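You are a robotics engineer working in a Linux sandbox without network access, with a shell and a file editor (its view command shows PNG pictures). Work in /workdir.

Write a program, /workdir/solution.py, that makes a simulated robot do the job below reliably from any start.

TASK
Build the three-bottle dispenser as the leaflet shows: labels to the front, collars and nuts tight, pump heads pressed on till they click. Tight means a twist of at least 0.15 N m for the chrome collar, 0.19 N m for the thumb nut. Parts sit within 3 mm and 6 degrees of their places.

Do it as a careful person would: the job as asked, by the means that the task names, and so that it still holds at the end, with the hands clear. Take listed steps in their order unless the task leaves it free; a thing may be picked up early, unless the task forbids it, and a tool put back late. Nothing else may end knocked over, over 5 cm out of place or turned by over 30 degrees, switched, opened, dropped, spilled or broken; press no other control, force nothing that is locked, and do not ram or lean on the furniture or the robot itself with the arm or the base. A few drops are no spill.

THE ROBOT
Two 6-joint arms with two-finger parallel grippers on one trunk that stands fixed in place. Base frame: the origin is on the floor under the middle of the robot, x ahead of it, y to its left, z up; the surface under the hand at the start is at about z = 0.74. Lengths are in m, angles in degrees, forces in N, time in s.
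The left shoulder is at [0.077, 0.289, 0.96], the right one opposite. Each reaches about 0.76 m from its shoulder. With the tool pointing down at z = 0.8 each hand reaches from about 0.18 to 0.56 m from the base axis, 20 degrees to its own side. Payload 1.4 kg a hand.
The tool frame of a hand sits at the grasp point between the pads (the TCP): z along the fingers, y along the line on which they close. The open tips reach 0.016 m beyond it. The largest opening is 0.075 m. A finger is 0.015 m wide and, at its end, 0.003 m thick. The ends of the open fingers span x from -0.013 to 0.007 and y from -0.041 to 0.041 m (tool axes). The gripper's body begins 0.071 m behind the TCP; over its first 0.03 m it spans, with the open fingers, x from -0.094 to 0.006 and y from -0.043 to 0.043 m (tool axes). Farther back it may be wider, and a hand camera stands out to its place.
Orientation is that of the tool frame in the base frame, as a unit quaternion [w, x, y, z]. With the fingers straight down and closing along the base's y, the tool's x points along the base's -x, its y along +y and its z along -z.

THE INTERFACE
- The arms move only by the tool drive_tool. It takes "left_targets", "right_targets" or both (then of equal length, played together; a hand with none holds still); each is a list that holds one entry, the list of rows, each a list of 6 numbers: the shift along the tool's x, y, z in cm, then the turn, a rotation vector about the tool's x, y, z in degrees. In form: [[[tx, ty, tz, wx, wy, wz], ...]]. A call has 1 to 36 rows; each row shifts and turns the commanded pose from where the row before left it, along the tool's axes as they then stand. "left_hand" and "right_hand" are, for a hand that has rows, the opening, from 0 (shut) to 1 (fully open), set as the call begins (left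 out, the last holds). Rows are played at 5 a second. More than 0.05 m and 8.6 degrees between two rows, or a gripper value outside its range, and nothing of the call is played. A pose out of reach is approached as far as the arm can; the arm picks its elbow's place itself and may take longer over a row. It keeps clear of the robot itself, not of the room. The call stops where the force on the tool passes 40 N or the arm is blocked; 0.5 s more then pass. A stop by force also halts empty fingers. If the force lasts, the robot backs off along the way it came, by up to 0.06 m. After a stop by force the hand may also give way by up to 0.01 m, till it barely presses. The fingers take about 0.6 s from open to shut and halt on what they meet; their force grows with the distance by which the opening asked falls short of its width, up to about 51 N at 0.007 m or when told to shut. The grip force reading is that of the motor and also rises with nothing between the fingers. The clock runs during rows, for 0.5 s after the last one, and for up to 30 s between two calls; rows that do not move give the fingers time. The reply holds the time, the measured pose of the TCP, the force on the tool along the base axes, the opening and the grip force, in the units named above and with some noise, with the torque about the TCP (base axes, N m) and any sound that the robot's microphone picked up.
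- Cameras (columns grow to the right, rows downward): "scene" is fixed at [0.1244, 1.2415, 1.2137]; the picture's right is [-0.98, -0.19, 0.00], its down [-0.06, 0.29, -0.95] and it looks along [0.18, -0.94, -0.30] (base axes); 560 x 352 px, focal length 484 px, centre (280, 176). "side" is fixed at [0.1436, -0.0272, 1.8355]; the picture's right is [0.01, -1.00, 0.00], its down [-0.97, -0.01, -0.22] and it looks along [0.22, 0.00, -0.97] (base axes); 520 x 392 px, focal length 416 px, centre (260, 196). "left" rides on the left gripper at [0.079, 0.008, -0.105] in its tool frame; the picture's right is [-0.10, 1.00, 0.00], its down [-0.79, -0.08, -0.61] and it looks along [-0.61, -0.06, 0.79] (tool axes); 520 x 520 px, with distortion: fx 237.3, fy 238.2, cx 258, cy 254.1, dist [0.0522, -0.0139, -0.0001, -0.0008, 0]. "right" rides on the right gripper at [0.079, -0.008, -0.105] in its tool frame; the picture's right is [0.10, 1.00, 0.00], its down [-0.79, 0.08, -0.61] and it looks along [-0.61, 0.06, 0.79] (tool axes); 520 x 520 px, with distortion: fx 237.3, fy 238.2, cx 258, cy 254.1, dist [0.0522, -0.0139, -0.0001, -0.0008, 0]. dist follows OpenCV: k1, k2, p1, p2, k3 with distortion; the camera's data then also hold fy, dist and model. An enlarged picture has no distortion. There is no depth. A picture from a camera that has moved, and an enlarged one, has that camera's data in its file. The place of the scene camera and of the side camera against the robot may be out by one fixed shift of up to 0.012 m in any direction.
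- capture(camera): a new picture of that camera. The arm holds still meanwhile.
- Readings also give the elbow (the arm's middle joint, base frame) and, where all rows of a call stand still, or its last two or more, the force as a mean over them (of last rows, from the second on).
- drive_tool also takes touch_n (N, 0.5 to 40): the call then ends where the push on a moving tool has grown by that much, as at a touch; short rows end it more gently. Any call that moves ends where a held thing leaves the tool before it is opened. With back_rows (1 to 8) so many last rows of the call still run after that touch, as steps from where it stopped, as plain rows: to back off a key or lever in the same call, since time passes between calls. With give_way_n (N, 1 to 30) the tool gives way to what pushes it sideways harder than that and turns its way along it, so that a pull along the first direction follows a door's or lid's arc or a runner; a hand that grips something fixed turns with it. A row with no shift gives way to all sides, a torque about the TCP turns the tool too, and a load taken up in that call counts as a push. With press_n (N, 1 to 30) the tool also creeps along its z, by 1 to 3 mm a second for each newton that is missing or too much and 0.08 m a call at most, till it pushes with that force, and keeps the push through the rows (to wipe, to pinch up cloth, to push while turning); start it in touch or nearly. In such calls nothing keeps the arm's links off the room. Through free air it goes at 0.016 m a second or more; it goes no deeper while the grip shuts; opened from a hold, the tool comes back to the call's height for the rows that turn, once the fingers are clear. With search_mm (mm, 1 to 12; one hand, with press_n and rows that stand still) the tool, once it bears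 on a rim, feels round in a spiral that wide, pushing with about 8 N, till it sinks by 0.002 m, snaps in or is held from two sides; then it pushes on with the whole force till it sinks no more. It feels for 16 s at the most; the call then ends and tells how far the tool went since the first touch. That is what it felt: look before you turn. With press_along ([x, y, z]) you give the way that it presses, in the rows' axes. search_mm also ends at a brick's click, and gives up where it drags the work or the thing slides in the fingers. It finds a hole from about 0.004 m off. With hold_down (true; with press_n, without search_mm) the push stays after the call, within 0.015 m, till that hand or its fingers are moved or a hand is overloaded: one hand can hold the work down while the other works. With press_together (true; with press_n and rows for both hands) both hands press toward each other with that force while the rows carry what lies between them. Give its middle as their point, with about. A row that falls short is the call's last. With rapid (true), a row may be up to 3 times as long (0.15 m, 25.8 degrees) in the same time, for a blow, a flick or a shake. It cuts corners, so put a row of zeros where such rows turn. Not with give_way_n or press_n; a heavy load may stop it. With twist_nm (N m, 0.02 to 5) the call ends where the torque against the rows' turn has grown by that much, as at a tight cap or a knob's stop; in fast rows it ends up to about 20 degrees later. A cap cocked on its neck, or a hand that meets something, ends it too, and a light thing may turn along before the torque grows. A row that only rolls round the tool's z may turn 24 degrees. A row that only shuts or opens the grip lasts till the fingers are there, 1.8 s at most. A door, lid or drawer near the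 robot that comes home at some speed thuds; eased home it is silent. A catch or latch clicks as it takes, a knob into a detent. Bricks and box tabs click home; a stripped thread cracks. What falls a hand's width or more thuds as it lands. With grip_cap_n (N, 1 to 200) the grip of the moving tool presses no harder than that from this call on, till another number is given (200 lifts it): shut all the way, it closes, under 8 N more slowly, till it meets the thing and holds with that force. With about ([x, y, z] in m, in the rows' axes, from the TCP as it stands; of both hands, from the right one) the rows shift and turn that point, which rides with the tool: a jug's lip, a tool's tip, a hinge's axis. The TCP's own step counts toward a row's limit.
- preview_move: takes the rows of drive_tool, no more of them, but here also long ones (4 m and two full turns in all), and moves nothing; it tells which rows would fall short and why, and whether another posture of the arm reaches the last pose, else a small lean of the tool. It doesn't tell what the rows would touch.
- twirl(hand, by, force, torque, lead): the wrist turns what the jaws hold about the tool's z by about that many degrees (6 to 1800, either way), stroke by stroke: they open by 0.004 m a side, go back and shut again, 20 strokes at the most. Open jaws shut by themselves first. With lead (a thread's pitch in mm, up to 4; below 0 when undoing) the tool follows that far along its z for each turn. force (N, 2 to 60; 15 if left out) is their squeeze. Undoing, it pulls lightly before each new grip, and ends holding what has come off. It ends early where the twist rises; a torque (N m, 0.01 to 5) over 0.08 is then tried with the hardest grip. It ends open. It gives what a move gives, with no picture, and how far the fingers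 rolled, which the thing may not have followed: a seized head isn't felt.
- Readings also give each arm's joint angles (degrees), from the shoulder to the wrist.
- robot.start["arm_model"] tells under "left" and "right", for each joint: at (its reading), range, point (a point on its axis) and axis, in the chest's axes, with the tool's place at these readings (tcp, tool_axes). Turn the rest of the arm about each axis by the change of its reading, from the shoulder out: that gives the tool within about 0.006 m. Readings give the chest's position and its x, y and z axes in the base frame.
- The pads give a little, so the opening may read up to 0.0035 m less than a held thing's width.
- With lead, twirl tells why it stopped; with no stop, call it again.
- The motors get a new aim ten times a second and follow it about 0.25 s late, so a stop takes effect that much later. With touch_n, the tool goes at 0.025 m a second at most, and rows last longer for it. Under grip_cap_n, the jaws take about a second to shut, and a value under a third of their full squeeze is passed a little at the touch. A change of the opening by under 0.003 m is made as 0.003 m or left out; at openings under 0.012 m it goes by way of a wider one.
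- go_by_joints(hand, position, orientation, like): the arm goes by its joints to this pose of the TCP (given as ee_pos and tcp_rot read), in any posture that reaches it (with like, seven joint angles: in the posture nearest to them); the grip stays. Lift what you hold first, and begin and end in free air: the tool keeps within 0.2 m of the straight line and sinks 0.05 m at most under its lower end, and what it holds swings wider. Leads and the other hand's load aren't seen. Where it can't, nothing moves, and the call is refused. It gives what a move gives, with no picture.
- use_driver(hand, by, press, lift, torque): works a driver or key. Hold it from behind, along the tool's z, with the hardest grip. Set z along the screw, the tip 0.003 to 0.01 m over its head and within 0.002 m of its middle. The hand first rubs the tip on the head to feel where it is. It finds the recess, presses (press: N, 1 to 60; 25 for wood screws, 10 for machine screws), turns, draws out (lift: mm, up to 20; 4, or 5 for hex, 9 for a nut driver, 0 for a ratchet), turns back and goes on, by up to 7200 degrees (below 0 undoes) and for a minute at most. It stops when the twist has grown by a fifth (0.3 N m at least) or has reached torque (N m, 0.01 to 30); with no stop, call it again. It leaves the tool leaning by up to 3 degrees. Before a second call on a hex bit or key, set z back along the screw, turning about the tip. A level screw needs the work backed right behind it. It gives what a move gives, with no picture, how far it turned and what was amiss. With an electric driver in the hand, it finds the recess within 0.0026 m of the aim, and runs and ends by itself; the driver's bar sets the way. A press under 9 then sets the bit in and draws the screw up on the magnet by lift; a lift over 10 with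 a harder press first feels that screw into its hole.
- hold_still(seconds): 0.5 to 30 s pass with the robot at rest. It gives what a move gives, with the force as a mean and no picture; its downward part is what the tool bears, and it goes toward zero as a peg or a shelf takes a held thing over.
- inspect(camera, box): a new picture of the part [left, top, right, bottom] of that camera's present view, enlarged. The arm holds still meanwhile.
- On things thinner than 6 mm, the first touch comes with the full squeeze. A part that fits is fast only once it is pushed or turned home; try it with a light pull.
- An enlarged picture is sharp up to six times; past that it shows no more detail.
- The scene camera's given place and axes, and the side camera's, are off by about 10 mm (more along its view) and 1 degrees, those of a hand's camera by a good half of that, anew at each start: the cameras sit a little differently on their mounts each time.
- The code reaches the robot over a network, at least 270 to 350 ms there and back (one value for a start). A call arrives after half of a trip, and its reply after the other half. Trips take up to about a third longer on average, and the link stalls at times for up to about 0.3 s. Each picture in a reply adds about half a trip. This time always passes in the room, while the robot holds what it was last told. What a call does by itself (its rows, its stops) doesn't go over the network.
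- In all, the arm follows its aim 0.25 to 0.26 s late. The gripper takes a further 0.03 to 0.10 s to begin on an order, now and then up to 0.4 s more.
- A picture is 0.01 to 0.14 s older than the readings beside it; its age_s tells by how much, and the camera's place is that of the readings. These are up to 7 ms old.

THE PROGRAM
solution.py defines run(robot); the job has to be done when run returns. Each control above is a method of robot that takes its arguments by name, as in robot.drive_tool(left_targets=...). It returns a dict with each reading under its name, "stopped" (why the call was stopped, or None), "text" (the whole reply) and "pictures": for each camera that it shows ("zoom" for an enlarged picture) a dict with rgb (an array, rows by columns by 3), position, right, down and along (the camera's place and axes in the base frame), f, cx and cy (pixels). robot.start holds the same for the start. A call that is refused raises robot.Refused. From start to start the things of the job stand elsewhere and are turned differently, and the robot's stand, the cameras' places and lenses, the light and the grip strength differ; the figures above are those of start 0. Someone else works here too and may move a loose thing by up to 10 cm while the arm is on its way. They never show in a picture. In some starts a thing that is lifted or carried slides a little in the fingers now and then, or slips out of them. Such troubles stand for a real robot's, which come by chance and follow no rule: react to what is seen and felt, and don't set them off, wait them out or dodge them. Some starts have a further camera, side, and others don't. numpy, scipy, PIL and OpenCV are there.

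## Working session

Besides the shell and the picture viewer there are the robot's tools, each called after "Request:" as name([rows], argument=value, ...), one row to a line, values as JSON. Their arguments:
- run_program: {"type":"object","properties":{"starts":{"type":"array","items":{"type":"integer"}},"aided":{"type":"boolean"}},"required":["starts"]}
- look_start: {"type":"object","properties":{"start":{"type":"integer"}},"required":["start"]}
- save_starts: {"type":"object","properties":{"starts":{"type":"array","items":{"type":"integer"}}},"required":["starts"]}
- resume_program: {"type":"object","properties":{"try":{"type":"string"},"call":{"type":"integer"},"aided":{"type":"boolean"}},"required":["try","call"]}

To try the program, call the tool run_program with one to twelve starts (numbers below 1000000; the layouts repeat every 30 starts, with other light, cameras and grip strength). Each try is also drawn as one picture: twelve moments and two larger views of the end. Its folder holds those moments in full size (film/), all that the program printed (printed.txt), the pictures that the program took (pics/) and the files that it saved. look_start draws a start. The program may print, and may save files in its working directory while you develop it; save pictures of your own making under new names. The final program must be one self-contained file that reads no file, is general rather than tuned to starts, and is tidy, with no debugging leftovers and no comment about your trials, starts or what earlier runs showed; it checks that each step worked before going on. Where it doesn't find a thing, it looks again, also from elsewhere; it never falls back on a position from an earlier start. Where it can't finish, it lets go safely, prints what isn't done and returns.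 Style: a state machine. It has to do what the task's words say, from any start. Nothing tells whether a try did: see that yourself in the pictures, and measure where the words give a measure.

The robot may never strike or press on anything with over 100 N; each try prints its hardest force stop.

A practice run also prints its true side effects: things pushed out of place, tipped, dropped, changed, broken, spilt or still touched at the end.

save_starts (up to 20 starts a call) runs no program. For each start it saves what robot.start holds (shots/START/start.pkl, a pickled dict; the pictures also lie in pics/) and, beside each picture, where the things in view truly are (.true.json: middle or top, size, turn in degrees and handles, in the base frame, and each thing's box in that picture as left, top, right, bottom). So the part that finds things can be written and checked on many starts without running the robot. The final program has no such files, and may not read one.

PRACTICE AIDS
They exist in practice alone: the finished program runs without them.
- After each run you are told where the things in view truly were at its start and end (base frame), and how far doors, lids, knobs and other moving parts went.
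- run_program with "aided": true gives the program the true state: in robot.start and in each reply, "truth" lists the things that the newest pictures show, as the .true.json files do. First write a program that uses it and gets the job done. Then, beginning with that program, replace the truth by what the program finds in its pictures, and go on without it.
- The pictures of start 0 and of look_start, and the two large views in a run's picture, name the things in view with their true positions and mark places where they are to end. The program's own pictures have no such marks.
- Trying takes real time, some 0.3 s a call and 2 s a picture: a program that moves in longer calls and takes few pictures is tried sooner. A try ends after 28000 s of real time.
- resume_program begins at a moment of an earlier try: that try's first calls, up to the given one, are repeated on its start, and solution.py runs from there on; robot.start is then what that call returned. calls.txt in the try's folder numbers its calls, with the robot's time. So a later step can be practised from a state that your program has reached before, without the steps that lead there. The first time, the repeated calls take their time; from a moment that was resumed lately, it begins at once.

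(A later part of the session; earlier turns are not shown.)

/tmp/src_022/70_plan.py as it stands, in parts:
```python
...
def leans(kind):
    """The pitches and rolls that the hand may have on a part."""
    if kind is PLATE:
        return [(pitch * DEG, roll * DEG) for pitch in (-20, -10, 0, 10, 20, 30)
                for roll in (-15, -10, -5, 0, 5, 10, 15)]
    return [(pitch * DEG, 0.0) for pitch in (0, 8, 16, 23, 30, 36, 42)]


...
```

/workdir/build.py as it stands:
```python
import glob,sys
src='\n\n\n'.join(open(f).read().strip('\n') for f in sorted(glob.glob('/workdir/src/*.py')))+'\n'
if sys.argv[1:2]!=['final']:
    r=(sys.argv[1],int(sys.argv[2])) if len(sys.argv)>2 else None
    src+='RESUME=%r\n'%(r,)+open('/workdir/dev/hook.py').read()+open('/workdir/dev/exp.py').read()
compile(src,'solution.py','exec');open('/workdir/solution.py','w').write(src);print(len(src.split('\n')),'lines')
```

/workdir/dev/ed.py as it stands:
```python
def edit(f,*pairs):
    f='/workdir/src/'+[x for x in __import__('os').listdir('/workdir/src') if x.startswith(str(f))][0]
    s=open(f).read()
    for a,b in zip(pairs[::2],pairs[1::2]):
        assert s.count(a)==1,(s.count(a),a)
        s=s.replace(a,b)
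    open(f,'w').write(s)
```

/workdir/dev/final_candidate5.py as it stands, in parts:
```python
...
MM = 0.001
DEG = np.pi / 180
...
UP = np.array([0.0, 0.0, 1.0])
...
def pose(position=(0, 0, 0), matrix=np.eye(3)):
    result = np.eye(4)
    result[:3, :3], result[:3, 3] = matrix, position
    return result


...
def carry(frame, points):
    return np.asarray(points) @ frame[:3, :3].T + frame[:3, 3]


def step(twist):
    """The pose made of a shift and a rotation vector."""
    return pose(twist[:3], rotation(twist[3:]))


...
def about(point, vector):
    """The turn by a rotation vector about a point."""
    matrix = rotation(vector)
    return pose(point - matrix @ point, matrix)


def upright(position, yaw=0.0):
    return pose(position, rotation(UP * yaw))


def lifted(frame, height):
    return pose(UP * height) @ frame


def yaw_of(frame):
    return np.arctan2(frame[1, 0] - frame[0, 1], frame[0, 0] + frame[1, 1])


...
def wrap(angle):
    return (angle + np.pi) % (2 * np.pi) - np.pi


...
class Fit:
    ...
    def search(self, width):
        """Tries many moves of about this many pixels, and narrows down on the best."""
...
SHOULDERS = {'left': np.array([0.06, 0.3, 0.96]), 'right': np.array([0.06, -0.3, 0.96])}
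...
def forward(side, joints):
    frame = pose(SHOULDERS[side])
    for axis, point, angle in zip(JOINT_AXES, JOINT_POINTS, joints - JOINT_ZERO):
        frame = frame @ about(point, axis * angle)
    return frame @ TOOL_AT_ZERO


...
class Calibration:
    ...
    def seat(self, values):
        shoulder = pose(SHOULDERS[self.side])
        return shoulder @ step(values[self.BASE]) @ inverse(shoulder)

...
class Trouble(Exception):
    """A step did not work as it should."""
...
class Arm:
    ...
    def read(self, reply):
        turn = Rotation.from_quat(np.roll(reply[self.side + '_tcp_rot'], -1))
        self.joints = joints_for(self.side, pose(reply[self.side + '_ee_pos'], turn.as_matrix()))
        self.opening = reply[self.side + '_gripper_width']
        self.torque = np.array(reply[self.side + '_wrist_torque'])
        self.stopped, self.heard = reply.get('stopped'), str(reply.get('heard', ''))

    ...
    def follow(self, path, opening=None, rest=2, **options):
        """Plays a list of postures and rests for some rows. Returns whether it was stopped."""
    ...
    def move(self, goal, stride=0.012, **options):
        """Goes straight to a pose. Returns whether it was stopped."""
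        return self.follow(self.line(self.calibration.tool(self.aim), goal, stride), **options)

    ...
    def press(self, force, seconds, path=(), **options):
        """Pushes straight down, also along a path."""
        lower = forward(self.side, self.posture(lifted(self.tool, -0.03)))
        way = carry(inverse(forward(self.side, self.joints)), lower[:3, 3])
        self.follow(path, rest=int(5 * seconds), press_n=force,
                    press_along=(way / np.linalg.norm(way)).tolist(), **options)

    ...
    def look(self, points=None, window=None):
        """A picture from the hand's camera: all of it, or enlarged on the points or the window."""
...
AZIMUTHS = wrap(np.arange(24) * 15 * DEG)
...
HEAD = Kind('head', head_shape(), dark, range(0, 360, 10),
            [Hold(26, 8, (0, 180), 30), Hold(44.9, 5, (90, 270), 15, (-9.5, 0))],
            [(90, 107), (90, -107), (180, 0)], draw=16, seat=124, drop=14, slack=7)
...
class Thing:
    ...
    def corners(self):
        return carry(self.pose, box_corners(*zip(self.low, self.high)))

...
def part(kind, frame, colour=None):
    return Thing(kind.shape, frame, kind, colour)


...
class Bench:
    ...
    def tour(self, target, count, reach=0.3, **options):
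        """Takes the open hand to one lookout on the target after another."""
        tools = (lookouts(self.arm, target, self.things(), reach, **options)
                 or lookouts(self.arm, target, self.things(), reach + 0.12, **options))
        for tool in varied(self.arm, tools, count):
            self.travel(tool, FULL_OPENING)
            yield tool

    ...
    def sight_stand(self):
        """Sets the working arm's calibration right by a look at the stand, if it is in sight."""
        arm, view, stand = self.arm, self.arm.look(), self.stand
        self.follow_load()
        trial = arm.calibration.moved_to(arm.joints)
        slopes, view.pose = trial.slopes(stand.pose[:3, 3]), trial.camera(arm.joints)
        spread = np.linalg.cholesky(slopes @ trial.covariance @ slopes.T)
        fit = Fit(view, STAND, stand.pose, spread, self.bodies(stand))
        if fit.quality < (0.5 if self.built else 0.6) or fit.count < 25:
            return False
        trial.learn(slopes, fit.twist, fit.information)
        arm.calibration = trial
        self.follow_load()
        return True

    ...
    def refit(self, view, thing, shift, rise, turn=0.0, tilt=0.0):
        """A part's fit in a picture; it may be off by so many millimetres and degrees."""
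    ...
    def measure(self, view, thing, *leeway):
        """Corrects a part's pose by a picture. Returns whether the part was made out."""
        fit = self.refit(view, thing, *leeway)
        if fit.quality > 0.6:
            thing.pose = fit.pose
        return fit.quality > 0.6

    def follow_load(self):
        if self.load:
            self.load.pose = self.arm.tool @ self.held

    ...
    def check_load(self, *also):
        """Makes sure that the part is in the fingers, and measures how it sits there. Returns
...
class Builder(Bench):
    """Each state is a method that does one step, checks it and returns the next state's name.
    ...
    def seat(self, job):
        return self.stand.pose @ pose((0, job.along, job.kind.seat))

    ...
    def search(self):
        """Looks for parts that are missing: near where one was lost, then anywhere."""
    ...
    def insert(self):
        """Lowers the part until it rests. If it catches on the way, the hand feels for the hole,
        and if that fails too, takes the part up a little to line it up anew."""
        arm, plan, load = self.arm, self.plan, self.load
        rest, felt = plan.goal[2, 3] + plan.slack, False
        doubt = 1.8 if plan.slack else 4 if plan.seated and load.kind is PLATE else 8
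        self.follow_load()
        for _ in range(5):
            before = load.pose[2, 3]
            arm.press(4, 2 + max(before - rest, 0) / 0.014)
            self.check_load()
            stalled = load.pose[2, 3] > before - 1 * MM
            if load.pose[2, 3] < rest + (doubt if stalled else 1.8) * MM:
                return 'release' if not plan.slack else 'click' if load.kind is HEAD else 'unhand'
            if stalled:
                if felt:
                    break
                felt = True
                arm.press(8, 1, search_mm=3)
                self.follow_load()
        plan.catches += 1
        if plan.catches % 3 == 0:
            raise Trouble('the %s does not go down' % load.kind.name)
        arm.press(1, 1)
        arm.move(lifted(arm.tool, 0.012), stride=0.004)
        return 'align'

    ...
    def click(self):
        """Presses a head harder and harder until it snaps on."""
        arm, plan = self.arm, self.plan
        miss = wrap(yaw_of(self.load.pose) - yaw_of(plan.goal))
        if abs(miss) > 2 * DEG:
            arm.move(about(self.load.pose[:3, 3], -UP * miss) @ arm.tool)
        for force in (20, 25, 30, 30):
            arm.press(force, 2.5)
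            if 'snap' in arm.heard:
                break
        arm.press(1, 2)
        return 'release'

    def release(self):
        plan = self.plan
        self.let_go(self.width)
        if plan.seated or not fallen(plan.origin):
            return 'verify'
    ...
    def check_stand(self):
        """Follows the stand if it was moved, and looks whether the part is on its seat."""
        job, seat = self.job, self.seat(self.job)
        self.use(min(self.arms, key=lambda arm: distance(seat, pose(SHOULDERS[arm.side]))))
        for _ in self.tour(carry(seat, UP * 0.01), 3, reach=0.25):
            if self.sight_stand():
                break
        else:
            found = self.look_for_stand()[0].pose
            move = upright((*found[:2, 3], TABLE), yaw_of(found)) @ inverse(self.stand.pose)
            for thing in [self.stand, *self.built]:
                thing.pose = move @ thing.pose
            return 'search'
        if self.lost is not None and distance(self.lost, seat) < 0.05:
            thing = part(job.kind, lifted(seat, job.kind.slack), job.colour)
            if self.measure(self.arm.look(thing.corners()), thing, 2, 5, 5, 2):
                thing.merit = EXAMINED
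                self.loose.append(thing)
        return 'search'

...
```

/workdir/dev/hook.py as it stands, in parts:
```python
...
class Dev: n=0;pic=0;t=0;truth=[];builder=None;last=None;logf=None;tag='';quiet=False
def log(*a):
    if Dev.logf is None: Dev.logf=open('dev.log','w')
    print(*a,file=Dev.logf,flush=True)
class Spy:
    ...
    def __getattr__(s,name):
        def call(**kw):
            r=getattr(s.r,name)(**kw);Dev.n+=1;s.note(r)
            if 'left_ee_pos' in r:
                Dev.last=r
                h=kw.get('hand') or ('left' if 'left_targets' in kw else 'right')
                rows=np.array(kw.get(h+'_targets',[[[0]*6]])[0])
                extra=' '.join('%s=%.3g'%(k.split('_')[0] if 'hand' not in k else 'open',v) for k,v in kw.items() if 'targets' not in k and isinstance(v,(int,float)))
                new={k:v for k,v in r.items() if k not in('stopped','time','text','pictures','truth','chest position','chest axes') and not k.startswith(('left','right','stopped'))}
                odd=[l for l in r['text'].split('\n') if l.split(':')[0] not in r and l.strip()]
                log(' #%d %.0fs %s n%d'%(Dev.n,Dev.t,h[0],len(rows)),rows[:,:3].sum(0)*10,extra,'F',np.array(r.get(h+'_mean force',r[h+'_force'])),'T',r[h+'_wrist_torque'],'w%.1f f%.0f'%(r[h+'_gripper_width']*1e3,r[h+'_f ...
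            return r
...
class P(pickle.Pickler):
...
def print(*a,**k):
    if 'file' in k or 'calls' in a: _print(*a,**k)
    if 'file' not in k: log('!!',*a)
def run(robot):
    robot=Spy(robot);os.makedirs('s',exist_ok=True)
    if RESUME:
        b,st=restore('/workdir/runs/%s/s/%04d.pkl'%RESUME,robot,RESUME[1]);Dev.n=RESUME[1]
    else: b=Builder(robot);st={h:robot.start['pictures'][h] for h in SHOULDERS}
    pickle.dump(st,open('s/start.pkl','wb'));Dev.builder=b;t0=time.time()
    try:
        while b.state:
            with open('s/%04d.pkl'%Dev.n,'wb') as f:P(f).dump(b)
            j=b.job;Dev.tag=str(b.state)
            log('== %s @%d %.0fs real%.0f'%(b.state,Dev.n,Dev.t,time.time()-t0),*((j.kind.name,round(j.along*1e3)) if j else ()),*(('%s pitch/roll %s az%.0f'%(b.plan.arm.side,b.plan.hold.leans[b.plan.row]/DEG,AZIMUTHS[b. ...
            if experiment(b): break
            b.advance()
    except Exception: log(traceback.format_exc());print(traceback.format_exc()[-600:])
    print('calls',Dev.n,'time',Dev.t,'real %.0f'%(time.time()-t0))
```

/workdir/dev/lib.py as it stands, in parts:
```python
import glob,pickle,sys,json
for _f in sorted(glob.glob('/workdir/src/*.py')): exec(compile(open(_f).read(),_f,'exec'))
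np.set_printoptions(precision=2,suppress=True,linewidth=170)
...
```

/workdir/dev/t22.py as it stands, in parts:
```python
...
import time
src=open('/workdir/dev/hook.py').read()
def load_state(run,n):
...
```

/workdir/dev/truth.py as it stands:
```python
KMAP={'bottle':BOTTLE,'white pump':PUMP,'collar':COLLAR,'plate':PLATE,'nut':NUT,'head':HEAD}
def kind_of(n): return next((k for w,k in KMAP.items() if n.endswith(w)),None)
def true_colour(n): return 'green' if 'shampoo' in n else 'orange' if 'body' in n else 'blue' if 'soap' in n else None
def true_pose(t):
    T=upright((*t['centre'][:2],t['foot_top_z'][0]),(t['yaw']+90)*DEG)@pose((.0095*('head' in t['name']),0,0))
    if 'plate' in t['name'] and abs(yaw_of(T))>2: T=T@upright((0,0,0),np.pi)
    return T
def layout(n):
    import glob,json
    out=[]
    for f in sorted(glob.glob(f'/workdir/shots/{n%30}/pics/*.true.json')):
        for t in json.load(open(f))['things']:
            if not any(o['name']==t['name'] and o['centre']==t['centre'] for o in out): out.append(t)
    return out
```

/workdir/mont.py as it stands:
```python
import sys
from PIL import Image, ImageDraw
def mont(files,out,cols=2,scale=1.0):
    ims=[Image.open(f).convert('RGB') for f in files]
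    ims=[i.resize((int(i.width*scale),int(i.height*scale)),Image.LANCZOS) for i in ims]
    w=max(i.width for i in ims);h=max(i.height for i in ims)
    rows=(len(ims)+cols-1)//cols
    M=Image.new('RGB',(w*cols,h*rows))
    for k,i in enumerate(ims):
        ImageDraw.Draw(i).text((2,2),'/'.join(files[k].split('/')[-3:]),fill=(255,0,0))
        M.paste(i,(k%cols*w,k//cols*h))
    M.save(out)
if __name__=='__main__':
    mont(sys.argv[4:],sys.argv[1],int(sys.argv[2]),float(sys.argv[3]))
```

View /tmp/m.png

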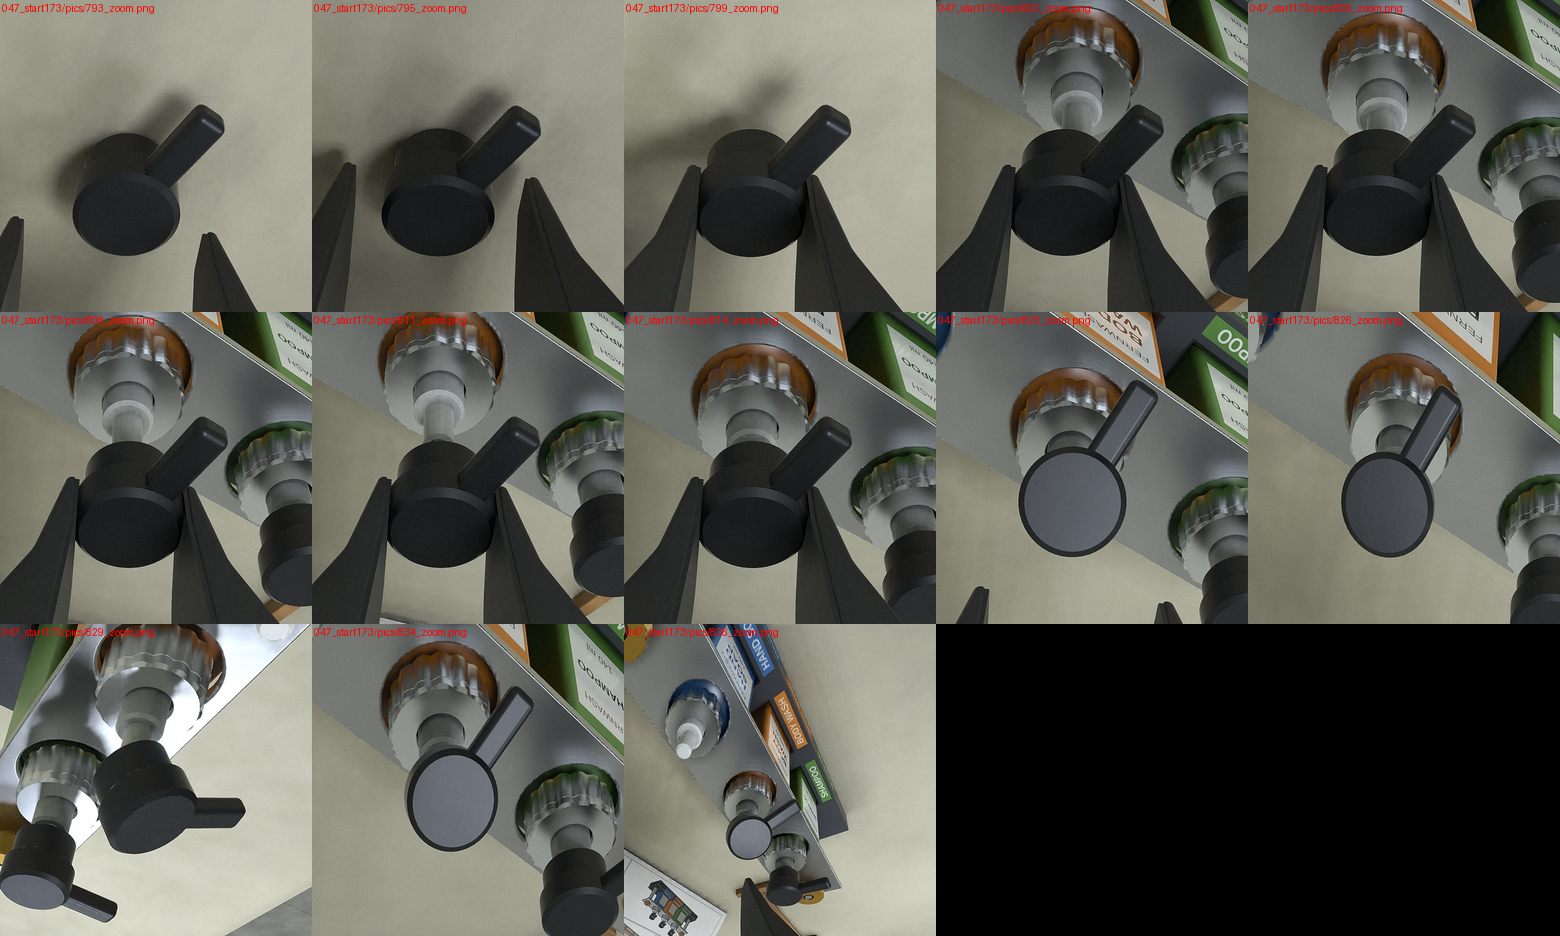

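```bash
cd /workdir && for r in runs/03[3-9]_start*; do [ -f $r/dev.log ] && awk -v r=$r '/^== approach.* head /{ap=$0} /^== click/{p=1; s=""; c=$3} p&&/press=/{match($0,/press=[0-9]+/); f=substr($0,RSTART+6,RLENGTH-6); match($0,/F \[[^]]*\]/); F=substr($0,RSTART+2,RLENGTH-2); if(f>1) s=s" "f F (/snap/?"*":"")} p&&/^== verify/{v=1} v&&/ head q/{match($0,/vs truth.*/); t=substr($0,RSTART); sub(/.*\] /,"",t); match(ap,/(left|right).*az[-0-9]+/); print substr(r,6), c, substr(ap,RSTART,RLENGTH), s, t; p=0; v=0}' $r/dev.log; done | sed 's/pitch.roll//; s/  */ /g' | cut -c1-200 | tail -60
```

```text
033_start61 @792 left [30. 0.] az30 20[-2.7 -0.8 16.7]* yaw -0 (tilt 1)
033_start61 @817 right [36. 0.] az30 20[-5.3 -3.8 16.2]* yaw 1 (tilt 3)
033_start61 @841 right [30. 0.] az30 20[-4.9 -3.2 16.8]* yaw 1 (tilt 1)
033_start62 @941 left [23. 0.] az-30 20[-2.8 1.4 15.7]* yaw -0 (tilt 2)
033_start62 @969 right [36. 0.] az30 20[-6. -4.4 16.7]* yaw 1 (tilt 2)
033_start62 @988 right [30. 0.] az30 20[-4.4 -3. 17.2]* yaw 1 (tilt 2)
033_start64 @707 left [16. 0.] az-15 20[-2.2 1. 17.2]* yaw -4 (tilt 0)
033_start64 @728 left [30. 0.] az-30 20[-6.2 3.6 18. ]* yaw -3 (tilt 1)
033_start64 @751 right [23. 0.] az30 20[-2.8 -2.6 16.7]* yaw -2 (tilt 4)
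033_start65 @728 right [30. 0.] az30 20[-3.5 -3.6 16.5]* yaw -1 (tilt 2)
033_start65 @752 right [30. 0.] az0 20[-3.6 -1.4 16.4]* yaw -1 (tilt 2)
033_start65 @771 right [-10. 0.] az150 20[-4. 1.5 16.7]* yaw -1 (tilt 2)
033_start68 @826 left [36. 0.] az-30 20[-7.6 3.9 17.9]* yaw 3 (tilt 3)
033_start68 @877 right [30. 0.] az30 20[-4. -3.2 16.6]* yaw 4 (tilt 4)
033_start68 @898 right [23. 0.] az30 20[-2.8 -1.9 16.4]* yaw 5 (tilt 4)
033_start71 @752 left [30. 0.] az-15 20[-5.3 2.2 17.5]* yaw 1 (tilt 1)
033_start71 @781 right [30. 0.] az30 20[-4.3 -3.3 16.4]* yaw 2 (tilt 3)
033_start71 @809 right [16. 0.] az30 20[-0.8 -1.4 15.5]* yaw 2 (tilt 1)
033_start75 @736 right [30. 0.] az30 20[-4.2 -3.3 16.1] 25[-8.1 -6.4 24.2]* yaw -2 (tilt 2)
033_start75 @764 right [23. 0.] az30 20[-2.5 -1.7 15.6]* yaw -2 (tilt 2)
033_start75 @789 right [23. 0.] az-15 20[-2.7 -0.6 16. ]* yaw -2 (tilt 2)
038_start71 @898 left [30. 0.] az-30 20[-5.9 2.9 17.4]* yaw 0 (tilt 1)
038_start71 @920 right [30. 0.] az30 20[-4.2 -3. 16.8]* yaw 2 (tilt 3)
038_start71 @941 right [16. 0.] az30 20[-1. -1. 15.5]* yaw 1 (tilt 1)
038_start72 @706 right [36. 0.] az30 20[-5.1 -5. 17.2]* yaw -0 (tilt 1)
038_start72 @727 right [23. 0.] az30 20[-2.4 -2.5 16. ]* yaw 1 (tilt 3)
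038_start72 @751 right [16. 0.] az30 20[-1.5 -1.4 17.8] 25[-2.9 -2.5 23.5]* yaw -0 (tilt 1)
038_start97 @770 left [23. 0.] az-15 20[-3.2 1.6 16.4]* yaw 1 (tilt 2)
038_start97 @792 right [23. 0.] az30 20[-2.8 -1.8 15.9]* yaw 2 (tilt 3)
038_start97 @810 right [16. 0.] az30 20[-1.4 -1. 16.3]* yaw 1 (tilt 2)
038_start98 @839 left [36. 0.] az-30 20[-7.7 4.4 18. ]* yaw 2 (tilt 2)
038_start98 @861 right [30. 0.] az30 20[-4.2 -3.1 17. ]* yaw 4 (tilt 2)
038_start98 @888 right [23. 0.] az30 20[-2.9 -2.1 16.1]* yaw 3 (tilt 2)
039_start101 @802 left [30. 0.] az-30 20[-5.3 2.9 17.6]* yaw 1 (tilt 1)
039_start101 @825 right [30. 0.] az30 20[-4.4 -3.4 16.8]* yaw 2 (tilt 3)
039_start101 @854 right [16. 0.] az30 20[-0.7 -0.4 15.4]* yaw 1 (tilt 1)
039_start107 @753 left [23. 0.] az-30 20[-3.5 2.1 17.1]* yaw 3 (tilt 1)
039_start107 @778 right [23. 0.] az15 20[-2.4 -1.7 15.8]* yaw 4 (tilt 3)
039_start107 @806 right [-20. 0.] az150 20[-5.6 0.7 16.5]* yaw 4 (tilt 1)
039_start91 @890 left [30. 0.] az30 20[-3.8 -0.6 16.1]* yaw 1 (tilt 3)
039_start91 @910 right [36. 0.] az30 20[-5.8 -4.2 16.6]* yaw 3 (tilt 5)
039_start91 @938 right [30. 0.] az30 20[-4.7 -3.1 16. ]* yaw 0 (tilt 3)
039_start93 @730 right [23. 0.] az30 20[-2.6 -2.4 16.1]* yaw 1 (tilt 2)
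039_start93 @749 right [16. 0.] az30 20[-1.4 -1.1 16.6] 25[-2.8 -2.4 23.7]* yaw 0 (tilt 0)
039_start93 @777 right [8. 0.] az-30 20[ 0.3 -0.5 16.6]* yaw 0 (tilt 0)
```

Request:
save_starts(starts=[173])

```text
shots/173: start.pkl, pics/000_scene.true.json, pics/000_right.true.json, pics/000_left.true.json, pics/000_side.true.json
```

```bash
cd /workdir && cat runs/047_start173/pics/814_zoom.json | head -c 600; echo; cat runs/047_start173/pics/810_right.json | head -c 700; echo; mkdir -p dev/st173 && cat > dev/t71.py <<'EOF'
import os,glob
os.chdir('/workdir/dev/st173');os.makedirs('s',exist_ok=True)
for _f in sorted(glob.glob('/workdir/src/*.py')): exec(compile(open(_f).read(),_f,'exec'))
RESUME=None;exec(open('/workdir/dev/hook.py').read())
D='/workdir/runs/047_start173/'
PICS=sorted([f for f in os.listdir(D+'pics') if f.endswith('png') and not f.startswith('000')],key=lambda f:int(f.split('_')[0]))
CALLS=[int(l.split()[0]) for l in open(D+'calls.txt') if 'inspect' in l or 'capture' in l]
class Fake:
    class Refused(Exception): pass
    def __init__(s):
        s.start=pickle.load(open('/workdir/shots/173/start.pkl','rb'));s.start.pop('truth',None);s.i=0
        s.r={k:v for k,v in s.start.items() if k!='pictures'};s.r['text']='';s.r['stopped']=None
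    def pic(s,key):
        f=PICS[s.i];assert key in f,(f,key);Dev.n=CALLS[s.i]-1;s.i+=1
        p=json.load(open(D+'pics/'+f[:-3]+'json'));p['rgb']=cv2.imread(D+'pics/'+f)[...,::-1].copy();return {'pictures':{key:p}}
    def capture(s,camera): return s.pic(camera)
    def inspect(s,camera,box): return s.pic('zoom')
    def drive_tool(s,**k):
        h='left' if 'left_targets' in k else 'right';arm=Dev.builder.arms[h=='right'];T=forward(h,arm.aim)
        for row in k[h+'_targets'][0]: T=T@step(np.array(row)*np.repeat([.01,DEG],3))
        s.r[h+'_ee_pos']=T[:3,3];s.r[h+'_tcp_rot']=np.roll(Rotation.from_matrix(T[:3,:3]).as_quat(),1)
        if h+'_hand' in k: s.r[h+'_gripper_width']=k[h+'_hand']*.075 or .0255
        return dict(s.r)
robot=Spy(Fake());b=Dev.builder=Builder(robot)
pickle.dump({h:robot.start['pictures'][h] for h in SHOULDERS},open('s/start.pkl','wb'))
def go(until):
    while b.state!=until:
        log('==',b.state,Dev.n);b.state=getattr(b,b.state)()
go('choose')
heads=sorted([t for t in b.loose if t.kind is HEAD],key=lambda t:-t.pose[1,3])
for job in b.jobs[:-2]:
    t=heads[0] if job.kind is HEAD else next(filter(job.takes,b.loose))
    b.loose.remove(t);b.built.append(t);job.thing=t;t.pose=b.seat(job)
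robot.r.i=CALLS.index(727);go('click')
with open('s/0747.pkl','wb') as f:P(f).dump(b)
log('done',Dev.n,b.plan.hold.leans[b.plan.row]/DEG,AZIMUTHS[b.plan.column]/DEG)
EOF
time python3 dev/t71.py; grep -v "^ #" dev/st173/dev.log | tail -32 | cut -c1-150
```

```text
{"position": [0.3299, -0.0462, 0.9901], "right": [-0.5303, 0.8477, 0.014], "down": [0.5722, 0.3456, 0.7438], "along": [0.6256, 0.4025, -0.6683], "f": 1067.6, "cx": 197.3, "cy": 382.4, "age_s": 0.114}
{"position": [0.333, -0.0434, 0.9959], "right": [-0.5311, 0.8472, 0.0159], "down": [0.5561, 0.3344, 0.7608], "along": [0.6392, 0.4129, -0.6487], "f": 237.3, "cx": 258.0, "cy": 254.1, "fy": 238.2, "dist": [0.0522, -0.0139, -0.0001, -0.0008, 0], "model": "radial", "age_s": 0.128}
  v56 found [('collar', '', 59, [552.0, -170.0], 0), ('collar', '', 66, [471.0, -216.0], 0)]
  v58 found [('head', '', 98, [298.0, -106.0], 0)]
  v63 found [('bottle', 'blue', 104, [362.0, 213.0], 0), ('bottle', 'orange', 107, [350.0, 313.0], 0)]
  v65 found [('plate', '', 79, [517.0, 299.0], 0)]
  v67 found [('bottle', 'orange', 90, [349.0, 313.0], 0), ('bottle', 'green', 58, [435.0, 300.0], 0)]
  v69 found [('bottle', 'green', 105, [437.0, 298.0], 0)]
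  v69 found [('plate', '', 157, [517.0, 300.0], 0)]
== search 69
== choose 69
== approach 69
  v727 head q0.96 n177 sh1.00 d [-0.4 -0.6  0.8  0.   0.  -0.1] at [-103.7 -264.7    0.3] tilt0.0 yaw-5.1 
== grip 727
  v729 head q0.97 n184 sh1.00 d [-0.4 -0.1  0.1  0.   0.  -0. ] at [-104.1 -264.8    0.4] tilt0.0 yaw-5.1 
== lift 730
  v732 head q0.95 n148 sh0.82 d [ 0.1 -0.  -0.4 -0.3  0.1  1.3] at [-102.8 -264.3   14.1] tilt0.4 yaw-3.9 
== bring 732
== align 733
  v734 STAND q0.72 n199 sh0.62 d [ 0.5  1.1  0.9  0.2 -0.1 -0.1] at [0.5 1.1 0.9] tilt0.2 yaw0.9 
  v735 head q0.95 n148 sh0.83 d [-0.1  0.1 -0.  -0.  -0.   0.4] at [  3.   -2.1 139.6] tilt0.9 yaw1.2 
  v735 pump q0.98 n61 sh0.30 d [ 0.5 -0.   0.   0.   0.   0. ] at [ 0.5 -0.  36. ] tilt0.0 yaw1.0 
  v737 STAND q0.72 n195 sh0.60 d [ 0.   1.3  0.4  0.1 -0.  -0.1] at [0.  1.3 0.4] tilt0.1 yaw0.9 
  v738 head q0.98 n153 sh0.83 d [ 0.  0. -0.  0.  0. -0.] at [  0.8  -1.4 138.1] tilt0.2 yaw0.8 
  v738 pump q0.98 n52 sh0.25 d [ 0.6 -0.1  0.1  0.   0.   0. ] at [ 0.6 -0.1 36.1] tilt0.0 yaw1.0 
  v740 STAND q0.70 n188 sh0.60 d [-0.4  0.8 -0.3  0.   0.  -0.1] at [-0.4  0.8 -0.3] tilt0.1 yaw0.9 
  v741 head q0.96 n150 sh0.83 d [-0.   0.   0.  -0.1  0.  -0. ] at [  1.2   0.8 139.7] tilt0.4 yaw0.9 
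  v741 pump q0.97 n61 sh0.30 d [ 0.5 -0.2  0.1  0.   0.   0. ] at [ 0.5 -0.2 36.1] tilt0.0 yaw1.0 
  v743 STAND q0.72 n191 sh0.60 d [-0.6  0.3 -0.5  0.   0.1 -0.1] at [-0.6  0.3 -0.5] tilt0.1 yaw0.9 
  v744 head q0.98 n153 sh0.83 d [-0. -0.  0.  0. -0. -0.] at [  3.3   1.9 140.5] tilt1.0 yaw0.9 
  v744 pump q0.92 n67 sh0.35 d [ 0.7 -0.7  0.   0.   0.   0. ] at [ 0.6 -0.7 36. ] tilt0.0 yaw1.0 
== insert 745
  v747 head q0.97 n151 sh0.83 d [ 0.   0.  -0.   0.1 -0.2 -0. ] at [ -2.3  -2.5 132.5] tilt0.3 yaw0.8 
done 747 [8. 0.] 29.99999999999999
real	0m46.226s
user	1m1.105s
sys	0m0.787s
```

```bash
cd /workdir && cat > dev/exp.py <<'EOF'
def experiment(b):
    arm=b.arm;arm.follow([],rest=1);arm.aim=arm.joints
    b.check_load();b.sight_stand();b.check_load()
    for force in (20,25,30,30):
        arm.press(force,2.5);h=arm.heard;b.check_load()
        if 'snap' in h: break
    arm.press(1,2);b.sight_stand();b.check_load();b.check_load()
    for k in range(2):
        miss=wrap(yaw_of(b.load.pose)-yaw_of(b.plan.goal));log('miss',miss/DEG)
        if k==0 and abs(miss)<5*DEG: miss=12*DEG
        arm.move(about(b.load.pose[:3,3],-UP*miss)@arm.tool);b.sight_stand();b.check_load();b.check_load()
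        log([(t['name'],t['yaw'],t['centre']) for t in Dev.truth if 'pump' in t['name']])
    return True
EOF
python3 build.py ../dev/st173 747
cat > dev/t72.py <<'EOF'
import re,glob,numpy as np,collections
R=collections.defaultdict(list)
for f in glob.glob('/workdir/runs/03[3-9]_*/dev.log')+glob.glob('/workdir/runs/04[2-5]_*/dev.log'):
    cur=None
    for l in open(f):
        if l.startswith('== approach'): seat=' seat ' in l
        if l.startswith('== '):
            if cur is not None and l.startswith('== insert') and seat: R[name].append(cur)
            cur=None
            if l.startswith('== align'): w=l.split();name,al=w[5],float(w[6]);cur=[]
        elif cur is not None and l.startswith('  v'):
            m=re.search(r'v\d+ (\w+) q.*? at \[([^\]]*)\]',l)
            if not m: continue
            p=np.array(m.group(2).split(),float)[:2]-[0,al]
            if m.group(1)==name: cur.append(p)
            elif m.group(1)!='STAND' and cur: cur[-1]=cur[-1]-p
for k,v in R.items():
    print(k,len(v),'rounds',np.bincount([len(x) for x in v]))
    for i in range(4):
        d=np.array([np.linalg.norm(x[i]) for x in v if len(x)>i]);print('   ',i,len(d),np.percentile(d,[25,50,75,90,100]).round(1),'>0.8: %d'%(d>.8).sum())
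EOF
python3 dev/t72.py
```

```text
2426 lines
bottle 62 rounds [ 0  0 13 12 35  1  1]
    0 62 [2.1 3.8 5.  6.6 8.5] >0.8: 61
    1 62 [0.9 1.7 2.8 3.9 4.8] >0.8: 49
    2 49 [0.8 1.3 2.2 2.8 4.2] >0.8: 38
    3 37 [0.9 1.5 2.4 3.9 5.8] >0.8: 28
pump 58 rounds [ 0  8 19  9 22]
    0 58 [1.1 2.  2.9 3.5 4.3] >0.8: 51
    1 50 [0.7 1.  2.  2.6 3.4] >0.8: 29
    2 31 [0.7 1.1 1.7 2.2 8.2] >0.8: 22
    3 22 [0.5 0.9 1.6 4.5 7.7] >0.8: 12
collar 60 rounds [ 0  5 20  9 25  0  0  0  1]
    0 60 [ 1.6  2.4  3.4  3.9 12.1] >0.8: 55
    1 55 [ 0.7  1.4  2.1  3.3 15.1] >0.8: 36
    2 35 [0.8 1.2 2.  3.4 8.6] >0.8: 26
    3 26 [ 0.7  0.9  2.1  2.9 10.7] >0.8: 16
plate 23 rounds [ 0  0  2  5 16]
    0 23 [ 2.9  4.1  5.   5.5 12.3] >0.8: 23
    1 23 [1.1 2.3 2.8 3.5 5.4] >0.8: 21
    2 21 [0.8 1.3 1.7 2.5 3.2] >0.8: 14
    3 16 [0.5 1.4 2.4 2.5 3.1] >0.8: 10
nut 36 rounds [ 0  1 18  8  9]
    0 36 [1.8 2.2 2.9 3.5 5.4] >0.8: 35
    1 35 [0.6 0.8 1.5 1.8 3. ] >0.8: 17
    2 17 [0.6 0.8 1.3 1.6 2.3] >0.8: 9
    3 9 [0.6 0.7 1.1 1.3 1.7] >0.8: 4
head 54 rounds [ 0  9 15 11 19]
    0 54 [1.2 1.6 2.5 3.9 5. ] >0.8: 46
    1 45 [0.7 1.1 1.5 1.9 2.7] >0.8: 31
    2 30 [0.7 0.9 1.4 1.6 4.4] >0.8: 20
    3 19 [0.6 0.8 1.2 1.4 2.3] >0.8: 9
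```

Request:
resume_program(try="047_start173", call=747, aided=true)

```text
start 173: the program ran to its end; ended at 1785 s after 24 calls; force stops 0; side effects: hk disp head1 is still touched; picture: runs/049_start173/film.png
truly, at the start (base frame, m): square shampoo bottle middle [0.448, 0.301, 0.789], turned -116.0 degrees; white pump middle [0.55, -0.252, 0.795], turned -90.0 degrees; square body wash bottle middle [0.363, 0.315, 0.789], turned 36.0 degrees; white pump middle [0.55, -0.3, 0.795], turned -90.0 degrees; square hand soap bottle middle [0.374, 0.215, 0.789], turned -79.0 degrees; white pump middle [0.55, -0.348, 0.795], turned -90.0 degrees; locking plate middle [0.53, 0.3, 0.754], turned -90.0 degrees; chrome collar middle [0.559, -0.17, 0.747], turned 50.0 degrees; pump head middle [0.312, -0.096, 0.75], turned 131.0 degrees; chrome collar middle [0.477, -0.215, 0.747], turned -85.0 degrees; pump head middle [0.308, -0.263, 0.75], turned -96.0 degrees; chrome collar middle [0.422, -0.388, 0.747], turned -114.0 degrees; pump head middle [0.386, -0.296, 0.75], turned 23.0 degrees; thumb nut middle [0.274, -0.197, 0.747], turned -109.0 degrees; thumb nut middle [0.298, -0.37, 0.747], turned -111.0 degrees; dispenser stand middle [0.42, 0.0, 0.795], turned -90.0 degrees
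truly, at the end (base frame, m): square shampoo bottle middle [0.42, 0.063, 0.795], turned -90.0 degrees; white pump middle [0.421, 0.063, 0.825], turned -12.0 degrees; square body wash bottle middle [0.42, 0.001, 0.795], turned -90.0 degrees; white pump middle [0.42, -0.062, 0.825], turned -46.0 degrees; square hand soap bottle middle [0.42, -0.062, 0.795], turned -92.0 degrees; white pump middle [0.42, 0.002, 0.825], turned -57.0 degrees; locking plate middle [0.42, 0.0, 0.834], turned -90.0 degrees; chrome collar middle [0.42, -0.062, 0.842], turned 68.0 degrees; pump head middle [0.411, 0.063, 0.874], turned -90.0 degrees; chrome collar middle [0.42, 0.063, 0.842], turned -43.0 degrees; pump head middle [0.41, 0.002, 0.881], turned -91.0 degrees; chrome collar middle [0.42, 0.001, 0.842], turned -60.0 degrees; pump head middle [0.386, -0.296, 0.75], turned 23.0 degrees; thumb nut middle [0.421, 0.116, 0.843], turned -106.0 degrees; thumb nut middle [0.42, -0.116, 0.843], turned -4.0 degrees; dispenser stand middle [0.42, 0.0, 0.795], turned -90.0 degrees
calls 771 time 1783.0 real 108
```

```bash
cd /workdir; cut -c1-330 runs/049_start173/dev.log; python3 mont.py /tmp/m.png 5 0.6 $(ls runs/049_start173/v/*.jpg | head -15)
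```

```text
== click @747 1754s real0 head 0
 #748 1756s r n1 [0. 0. 0.]  F [ 1.5  0.8 11.1] T [0.01, -0.02, 0.02] w24.4 f60   
  v749 head q0.95 n142 sh0.79 d [ 0.  0. -0.  0. -0. -0.] at [ -2.4  -2.4 132.4] tilt0.3 yaw0.8 vs truth [-8.6 -3.3 -1.6] yaw 1 (tilt 0)
  v750 STAND q0.73 n206 sh0.63 d [-0.5 -0.1 -1.5 -0.1  0.1 -0.1] at [-0.5 -0.1 -1.5] tilt0.1 yaw0.9 
  v751 head q0.96 n143 sh0.79 d [-0. -0.  0.  0. -0. -0.] at [ -2.6  -2.2 133.5] tilt0.2 yaw0.8 vs truth [-8.8 -3.  -0.5] yaw 1 (tilt 0)
 #752 1761s r n12 [0. 0. 0.] press=20 F [ 0.5 -0.1 18.6] T [-0.01, -0.11, 0.04] w24.4 f60   
  v753 head q0.97 n144 sh0.79 d [ 0.  -0.   0.   0.  -0.1 -0. ] at [ -2.2  -2.2 131.4] tilt0.4 yaw0.8 vs truth [-8.4 -3.1 -1.6] yaw 1 (tilt 1)
 #754 1765s r n12 [0. 0. 0.] press=25 F [-0.7 -1.1 23.7] T [-0.03, -0.14, 0.01] w24.4 f60   
  v755 head q0.98 n146 sh0.79 d [-0.  -0.   0.   0.1 -0.2 -0. ] at [ -2.8  -2.4 129.5] tilt0.7 yaw0.7 vs truth [-9.  -3.3 -2.5] yaw 1 (tilt 1)
 #756 1768s r n12 [0. 0. 0.] press=30 F [-1.2 -1.4 27.9] T [-0.01, -0.16, -0.03] w24.8 f60   
  v757 head q0.97 n147 sh0.80 d [-0.  -0.   0.1  0.6 -0.8  0.2] at [ -3.3  -3.6 123.5] tilt1.6 yaw0.9 vs truth [-9.5 -4.4 -7.5] yaw 1 (tilt 3)
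 #758 1772s r n12 [0. 0. 0.] press=30 F [-2.  -1.4 29.8] T [-0.02, -0.23, 0.03] w24.8 f60   
  v759 head q0.97 n147 sh0.80 d [-0.  -0.   0.   0.2 -0.2 -0.1] at [ -3.2  -3.7 122.8] tilt1.9 yaw0.8 vs truth [-9.4 -4.6 -8.2] yaw 1 (tilt 3)
 #760 1776s r n10 [0. 0. 0.] press=1 F [-2.5 -2.1  8. ] T [-0.01, -0.01, 0.02] w24.8 f60   
  v761 STAND q0.72 n198 sh0.62 d [ 0.4 -0.2 -0.7 -0.   0.  -0.1] at [ 0.4 -0.2 -0.7] tilt0.0 yaw0.8 
  v762 head q0.97 n148 sh0.80 d [-0.  -0.   0.   0.1 -0.1 -0. ] at [ -1.4  -1.  133.7] tilt1.5 yaw0.8 vs truth [-7.6 -2.8  0.7] yaw 1 (tilt 2)
  v763 head q0.96 n146 sh0.80 d [-0. -0.  0.  0. -0. -0.] at [ -1.4  -0.9 133.7] tilt1.5 yaw0.8 vs truth [-7.6 -2.7  0.7] yaw 1 (tilt 2)
miss -0.13437899443955503
 #764 1779s r n5 [-0.7  0.3 -0.2]  F [2.4 1.5 5.4] T [-0.05, -0.04, 0.06] w24.8 f60   
  v765 STAND q0.75 n212 sh0.63 d [ 1.  -0.9 -0.3 -0.  -0.  -0.3] at [ 1.  -0.9 -0.3] tilt0.0 yaw0.7 
  v766 head q0.99 n150 sh0.80 d [-0.  -0.   0.   0.  -0.  -0.1] at [  0.    0.7 132.5] tilt2.0 yaw-10.3 vs truth [-8.  -2.3  1.5] yaw 1 (tilt 2)
  v767 head q0.99 n151 sh0.80 d [-0.  0.  0. -0.  0.  0.] at [  0.    0.7 132.5] tilt2.0 yaw-10.3 vs truth [-8.1 -2.3  1.5] yaw 1 (tilt 2)
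[('white pump', -12.0, [0.421, 0.063, 0.825]), ('white pump', -46.0, [0.42, -0.062, 0.825]), ('white pump', -57.0, [0.42, 0.002, 0.825]), ('pump head', -90.0, [0.411, 0.063, 0.874]), ('pump head', -101.0, [0.41, 0.003, 0.882]), ('pump head', 23.0, [0.386, -0.296, 0.75])]
miss -11.27910488643861
 #768 1783s r n5 [-1.5 -0.2  1.2]  F [1.8 1.9 3.3] T [-0.03, 0.01, -0.01] w24.8 f60   
  v769 STAND q0.72 n196 sh0.61 d [-0.1  0.5 -0.2 -0.  -0.   0.1] at [-0.1  0.5 -0.2] tilt0.0 yaw1.1 
  v770 head q0.97 n148 sh0.80 d [ 0.1  0.  -0.   0.   0.  -0. ] at [  0.4   0.9 130.9] tilt2.1 yaw-0.5 vs truth [-7.9 -2.6  0.9] yaw 2 (tilt 2)
  v771 head q0.97 n148 sh0.80 d [-0. -0. -0.  0. -0. -0.] at [  0.3   0.9 130.9] tilt2.1 yaw-0.5 vs truth [-7.9 -2.7  0.9] yaw 1 (tilt 2)
[('white pump', -12.0, [0.421, 0.063, 0.825]), ('white pump', -46.0, [0.42, -0.062, 0.825]), ('white pump', -57.0, [0.42, 0.002, 0.825]), ('pump head', -90.0, [0.411, 0.063, 0.874]), ('pump head', -91.0, [0.41, 0.002, 0.881]), ('pump head', 23.0, [0.386, -0.296, 0.75])]
!! calls 771 time 1783.0 real 108
```

View /tmp/m.png

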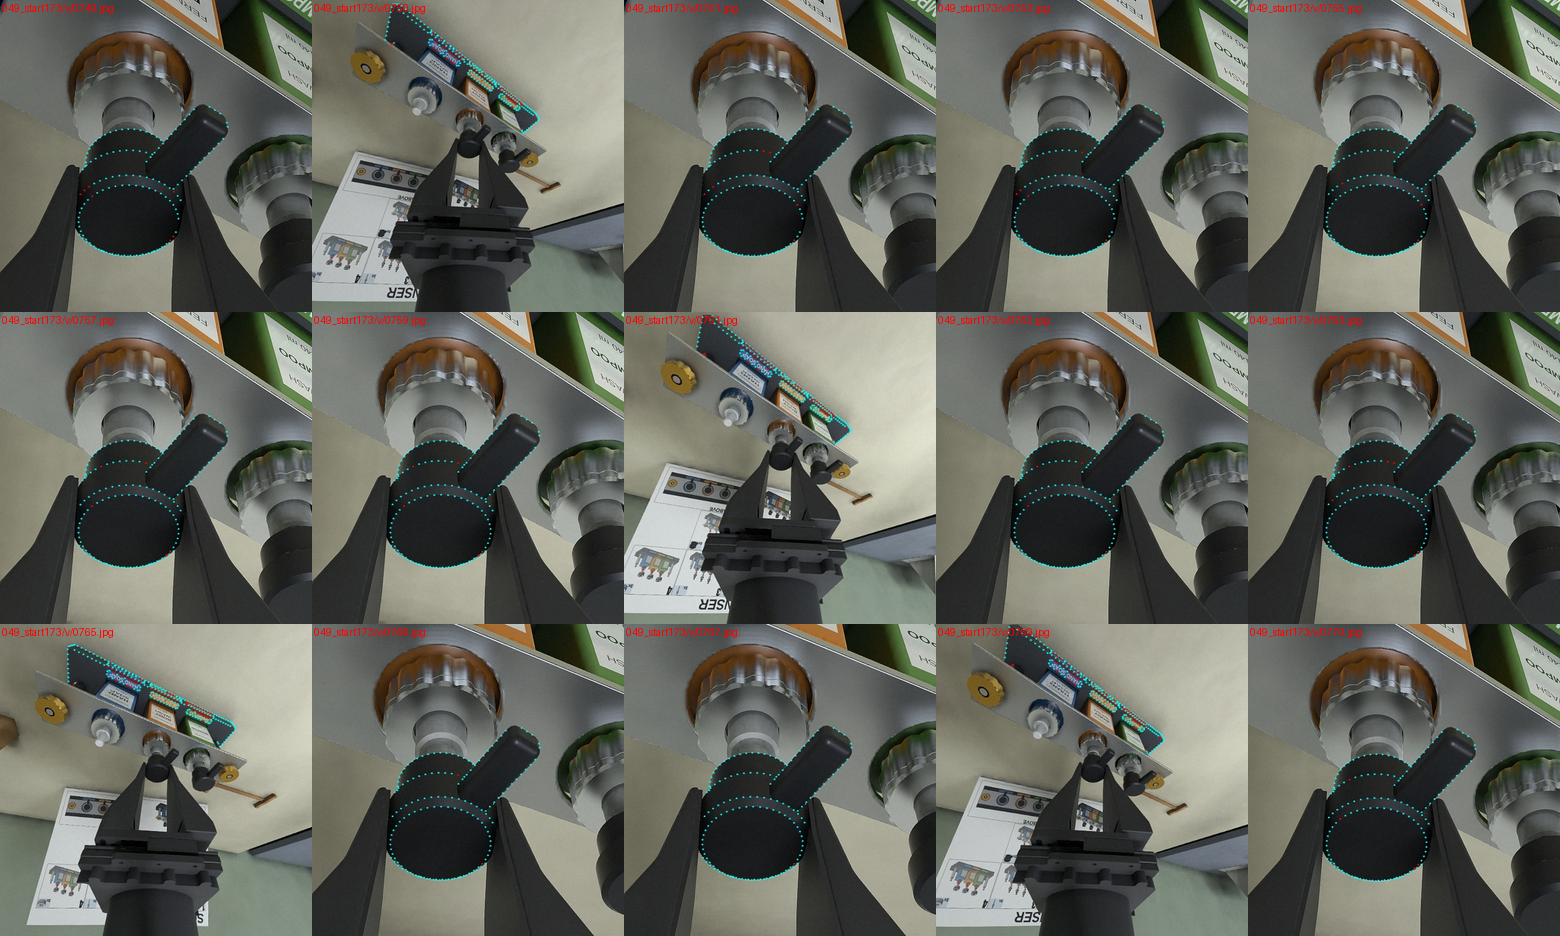

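```bash
cd /workdir && cp -r src dev/src_candidate5 && cat > /tmp/e.py <<'EOF'
exec(open('/workdir/dev/ed.py').read())
edit(80,
'''        """Lowers the part until it rests. If it catches on the way, the hand feels for the hole,
        and if that fails too, takes the part up a little to line it up anew."""
''',
'''        """Lowers the part until it rests. If it catches on the way, the hand feels for the hole."""
''',
'''                self.follow_load()
        plan.catches += 1
        if plan.catches % 3 == 0:
            raise Trouble('the %s does not go down' % load.kind.name)
''',
'''                self.follow_load()
        return 'draw_back'

    def draw_back(self):
        """Takes a part that has caught up a little, to line it up anew."""
        arm, plan = self.arm, self.plan
        plan.catches += 1
        if plan.catches % 3 == 0:
            raise Trouble('the %s does not go down' % self.load.kind.name)
''',
'''        """Presses a head harder and harder until it snaps on."""
''',
'''        """Presses a head harder and harder until it snaps on. If no snap is heard, a look tells
        whether it has caught on the rim of the stem."""
''',
'''            if 'snap' in arm.heard:
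                break
        arm.press(1, 2)
        return 'release'
''',
'''            if 'snap' in arm.heard:
                arm.press(1, 2)
                return 'release'
        arm.press(1, 2)
        self.sight_stand()
        self.check_load()
        caught = self.load.pose[2, 3] > plan.goal[2, 3] + plan.slack - 1 * MM
        return 'draw_back' if caught else 'release'
''',
'''            thing = part(job.kind, lifted(seat, job.kind.slack), job.colour)
            if self.measure(self.arm.look(thing.corners()), thing, 2, 5, 5, 2):
''',
'''            guesses = [part(job.kind, seat @ upright(UP * job.kind.slack, yaw * DEG), job.colour)
                       for yaw in (HEAD.yaws if job.kind is HEAD else [0])]
            view = self.arm.look(np.vstack([guess.corners() for guess in guesses]))
            thing = max(guesses, key=lambda guess: self.refit(view, guess, 2, 5, 5, 2).quality)
            if self.measure(view, thing, 2, 5, 5, 2):
''')
EOF
python3 /tmp/e.py
cat > dev/exp.py <<'EOF'
def probe(b,job):
    seat=b.seat(job)
    for _ in b.tour(carry(seat,UP*.01),3,reach=.25):
        b.sight_stand()
        G=[part(HEAD,seat@upright(UP*HEAD.slack,y*DEG)) for y in HEAD.yaws];v=b.arm.look(np.vstack([g.corners() for g in G]))
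        Dev.quiet=True;F=[b.refit(v,g,2,5,5,2) for g in G];Dev.quiet=False
        log('PROBE',job,' '.join('%d'%(100*f.quality) for f in F));b.refit(v,G[np.argmax([f.quality for f in F])],2,5,5,2)
def experiment(b):
    if not hasattr(Dev,'job'):
        Dev.job=b.job;b.arm.follow([],rest=1);b.arm.aim=b.arm.joints;b.follow_load();Dev.t0=Dev.t
    if Dev.job.thing or Dev.t>Dev.t0+150:
        if Dev.job.thing:
            probe(b,b.jobs[-1]);b.built.remove(Dev.job.thing);probe(b,Dev.job)
        return True
EOF
python3 build.py ../dev/st173 747
```

```text
2439 lines
```

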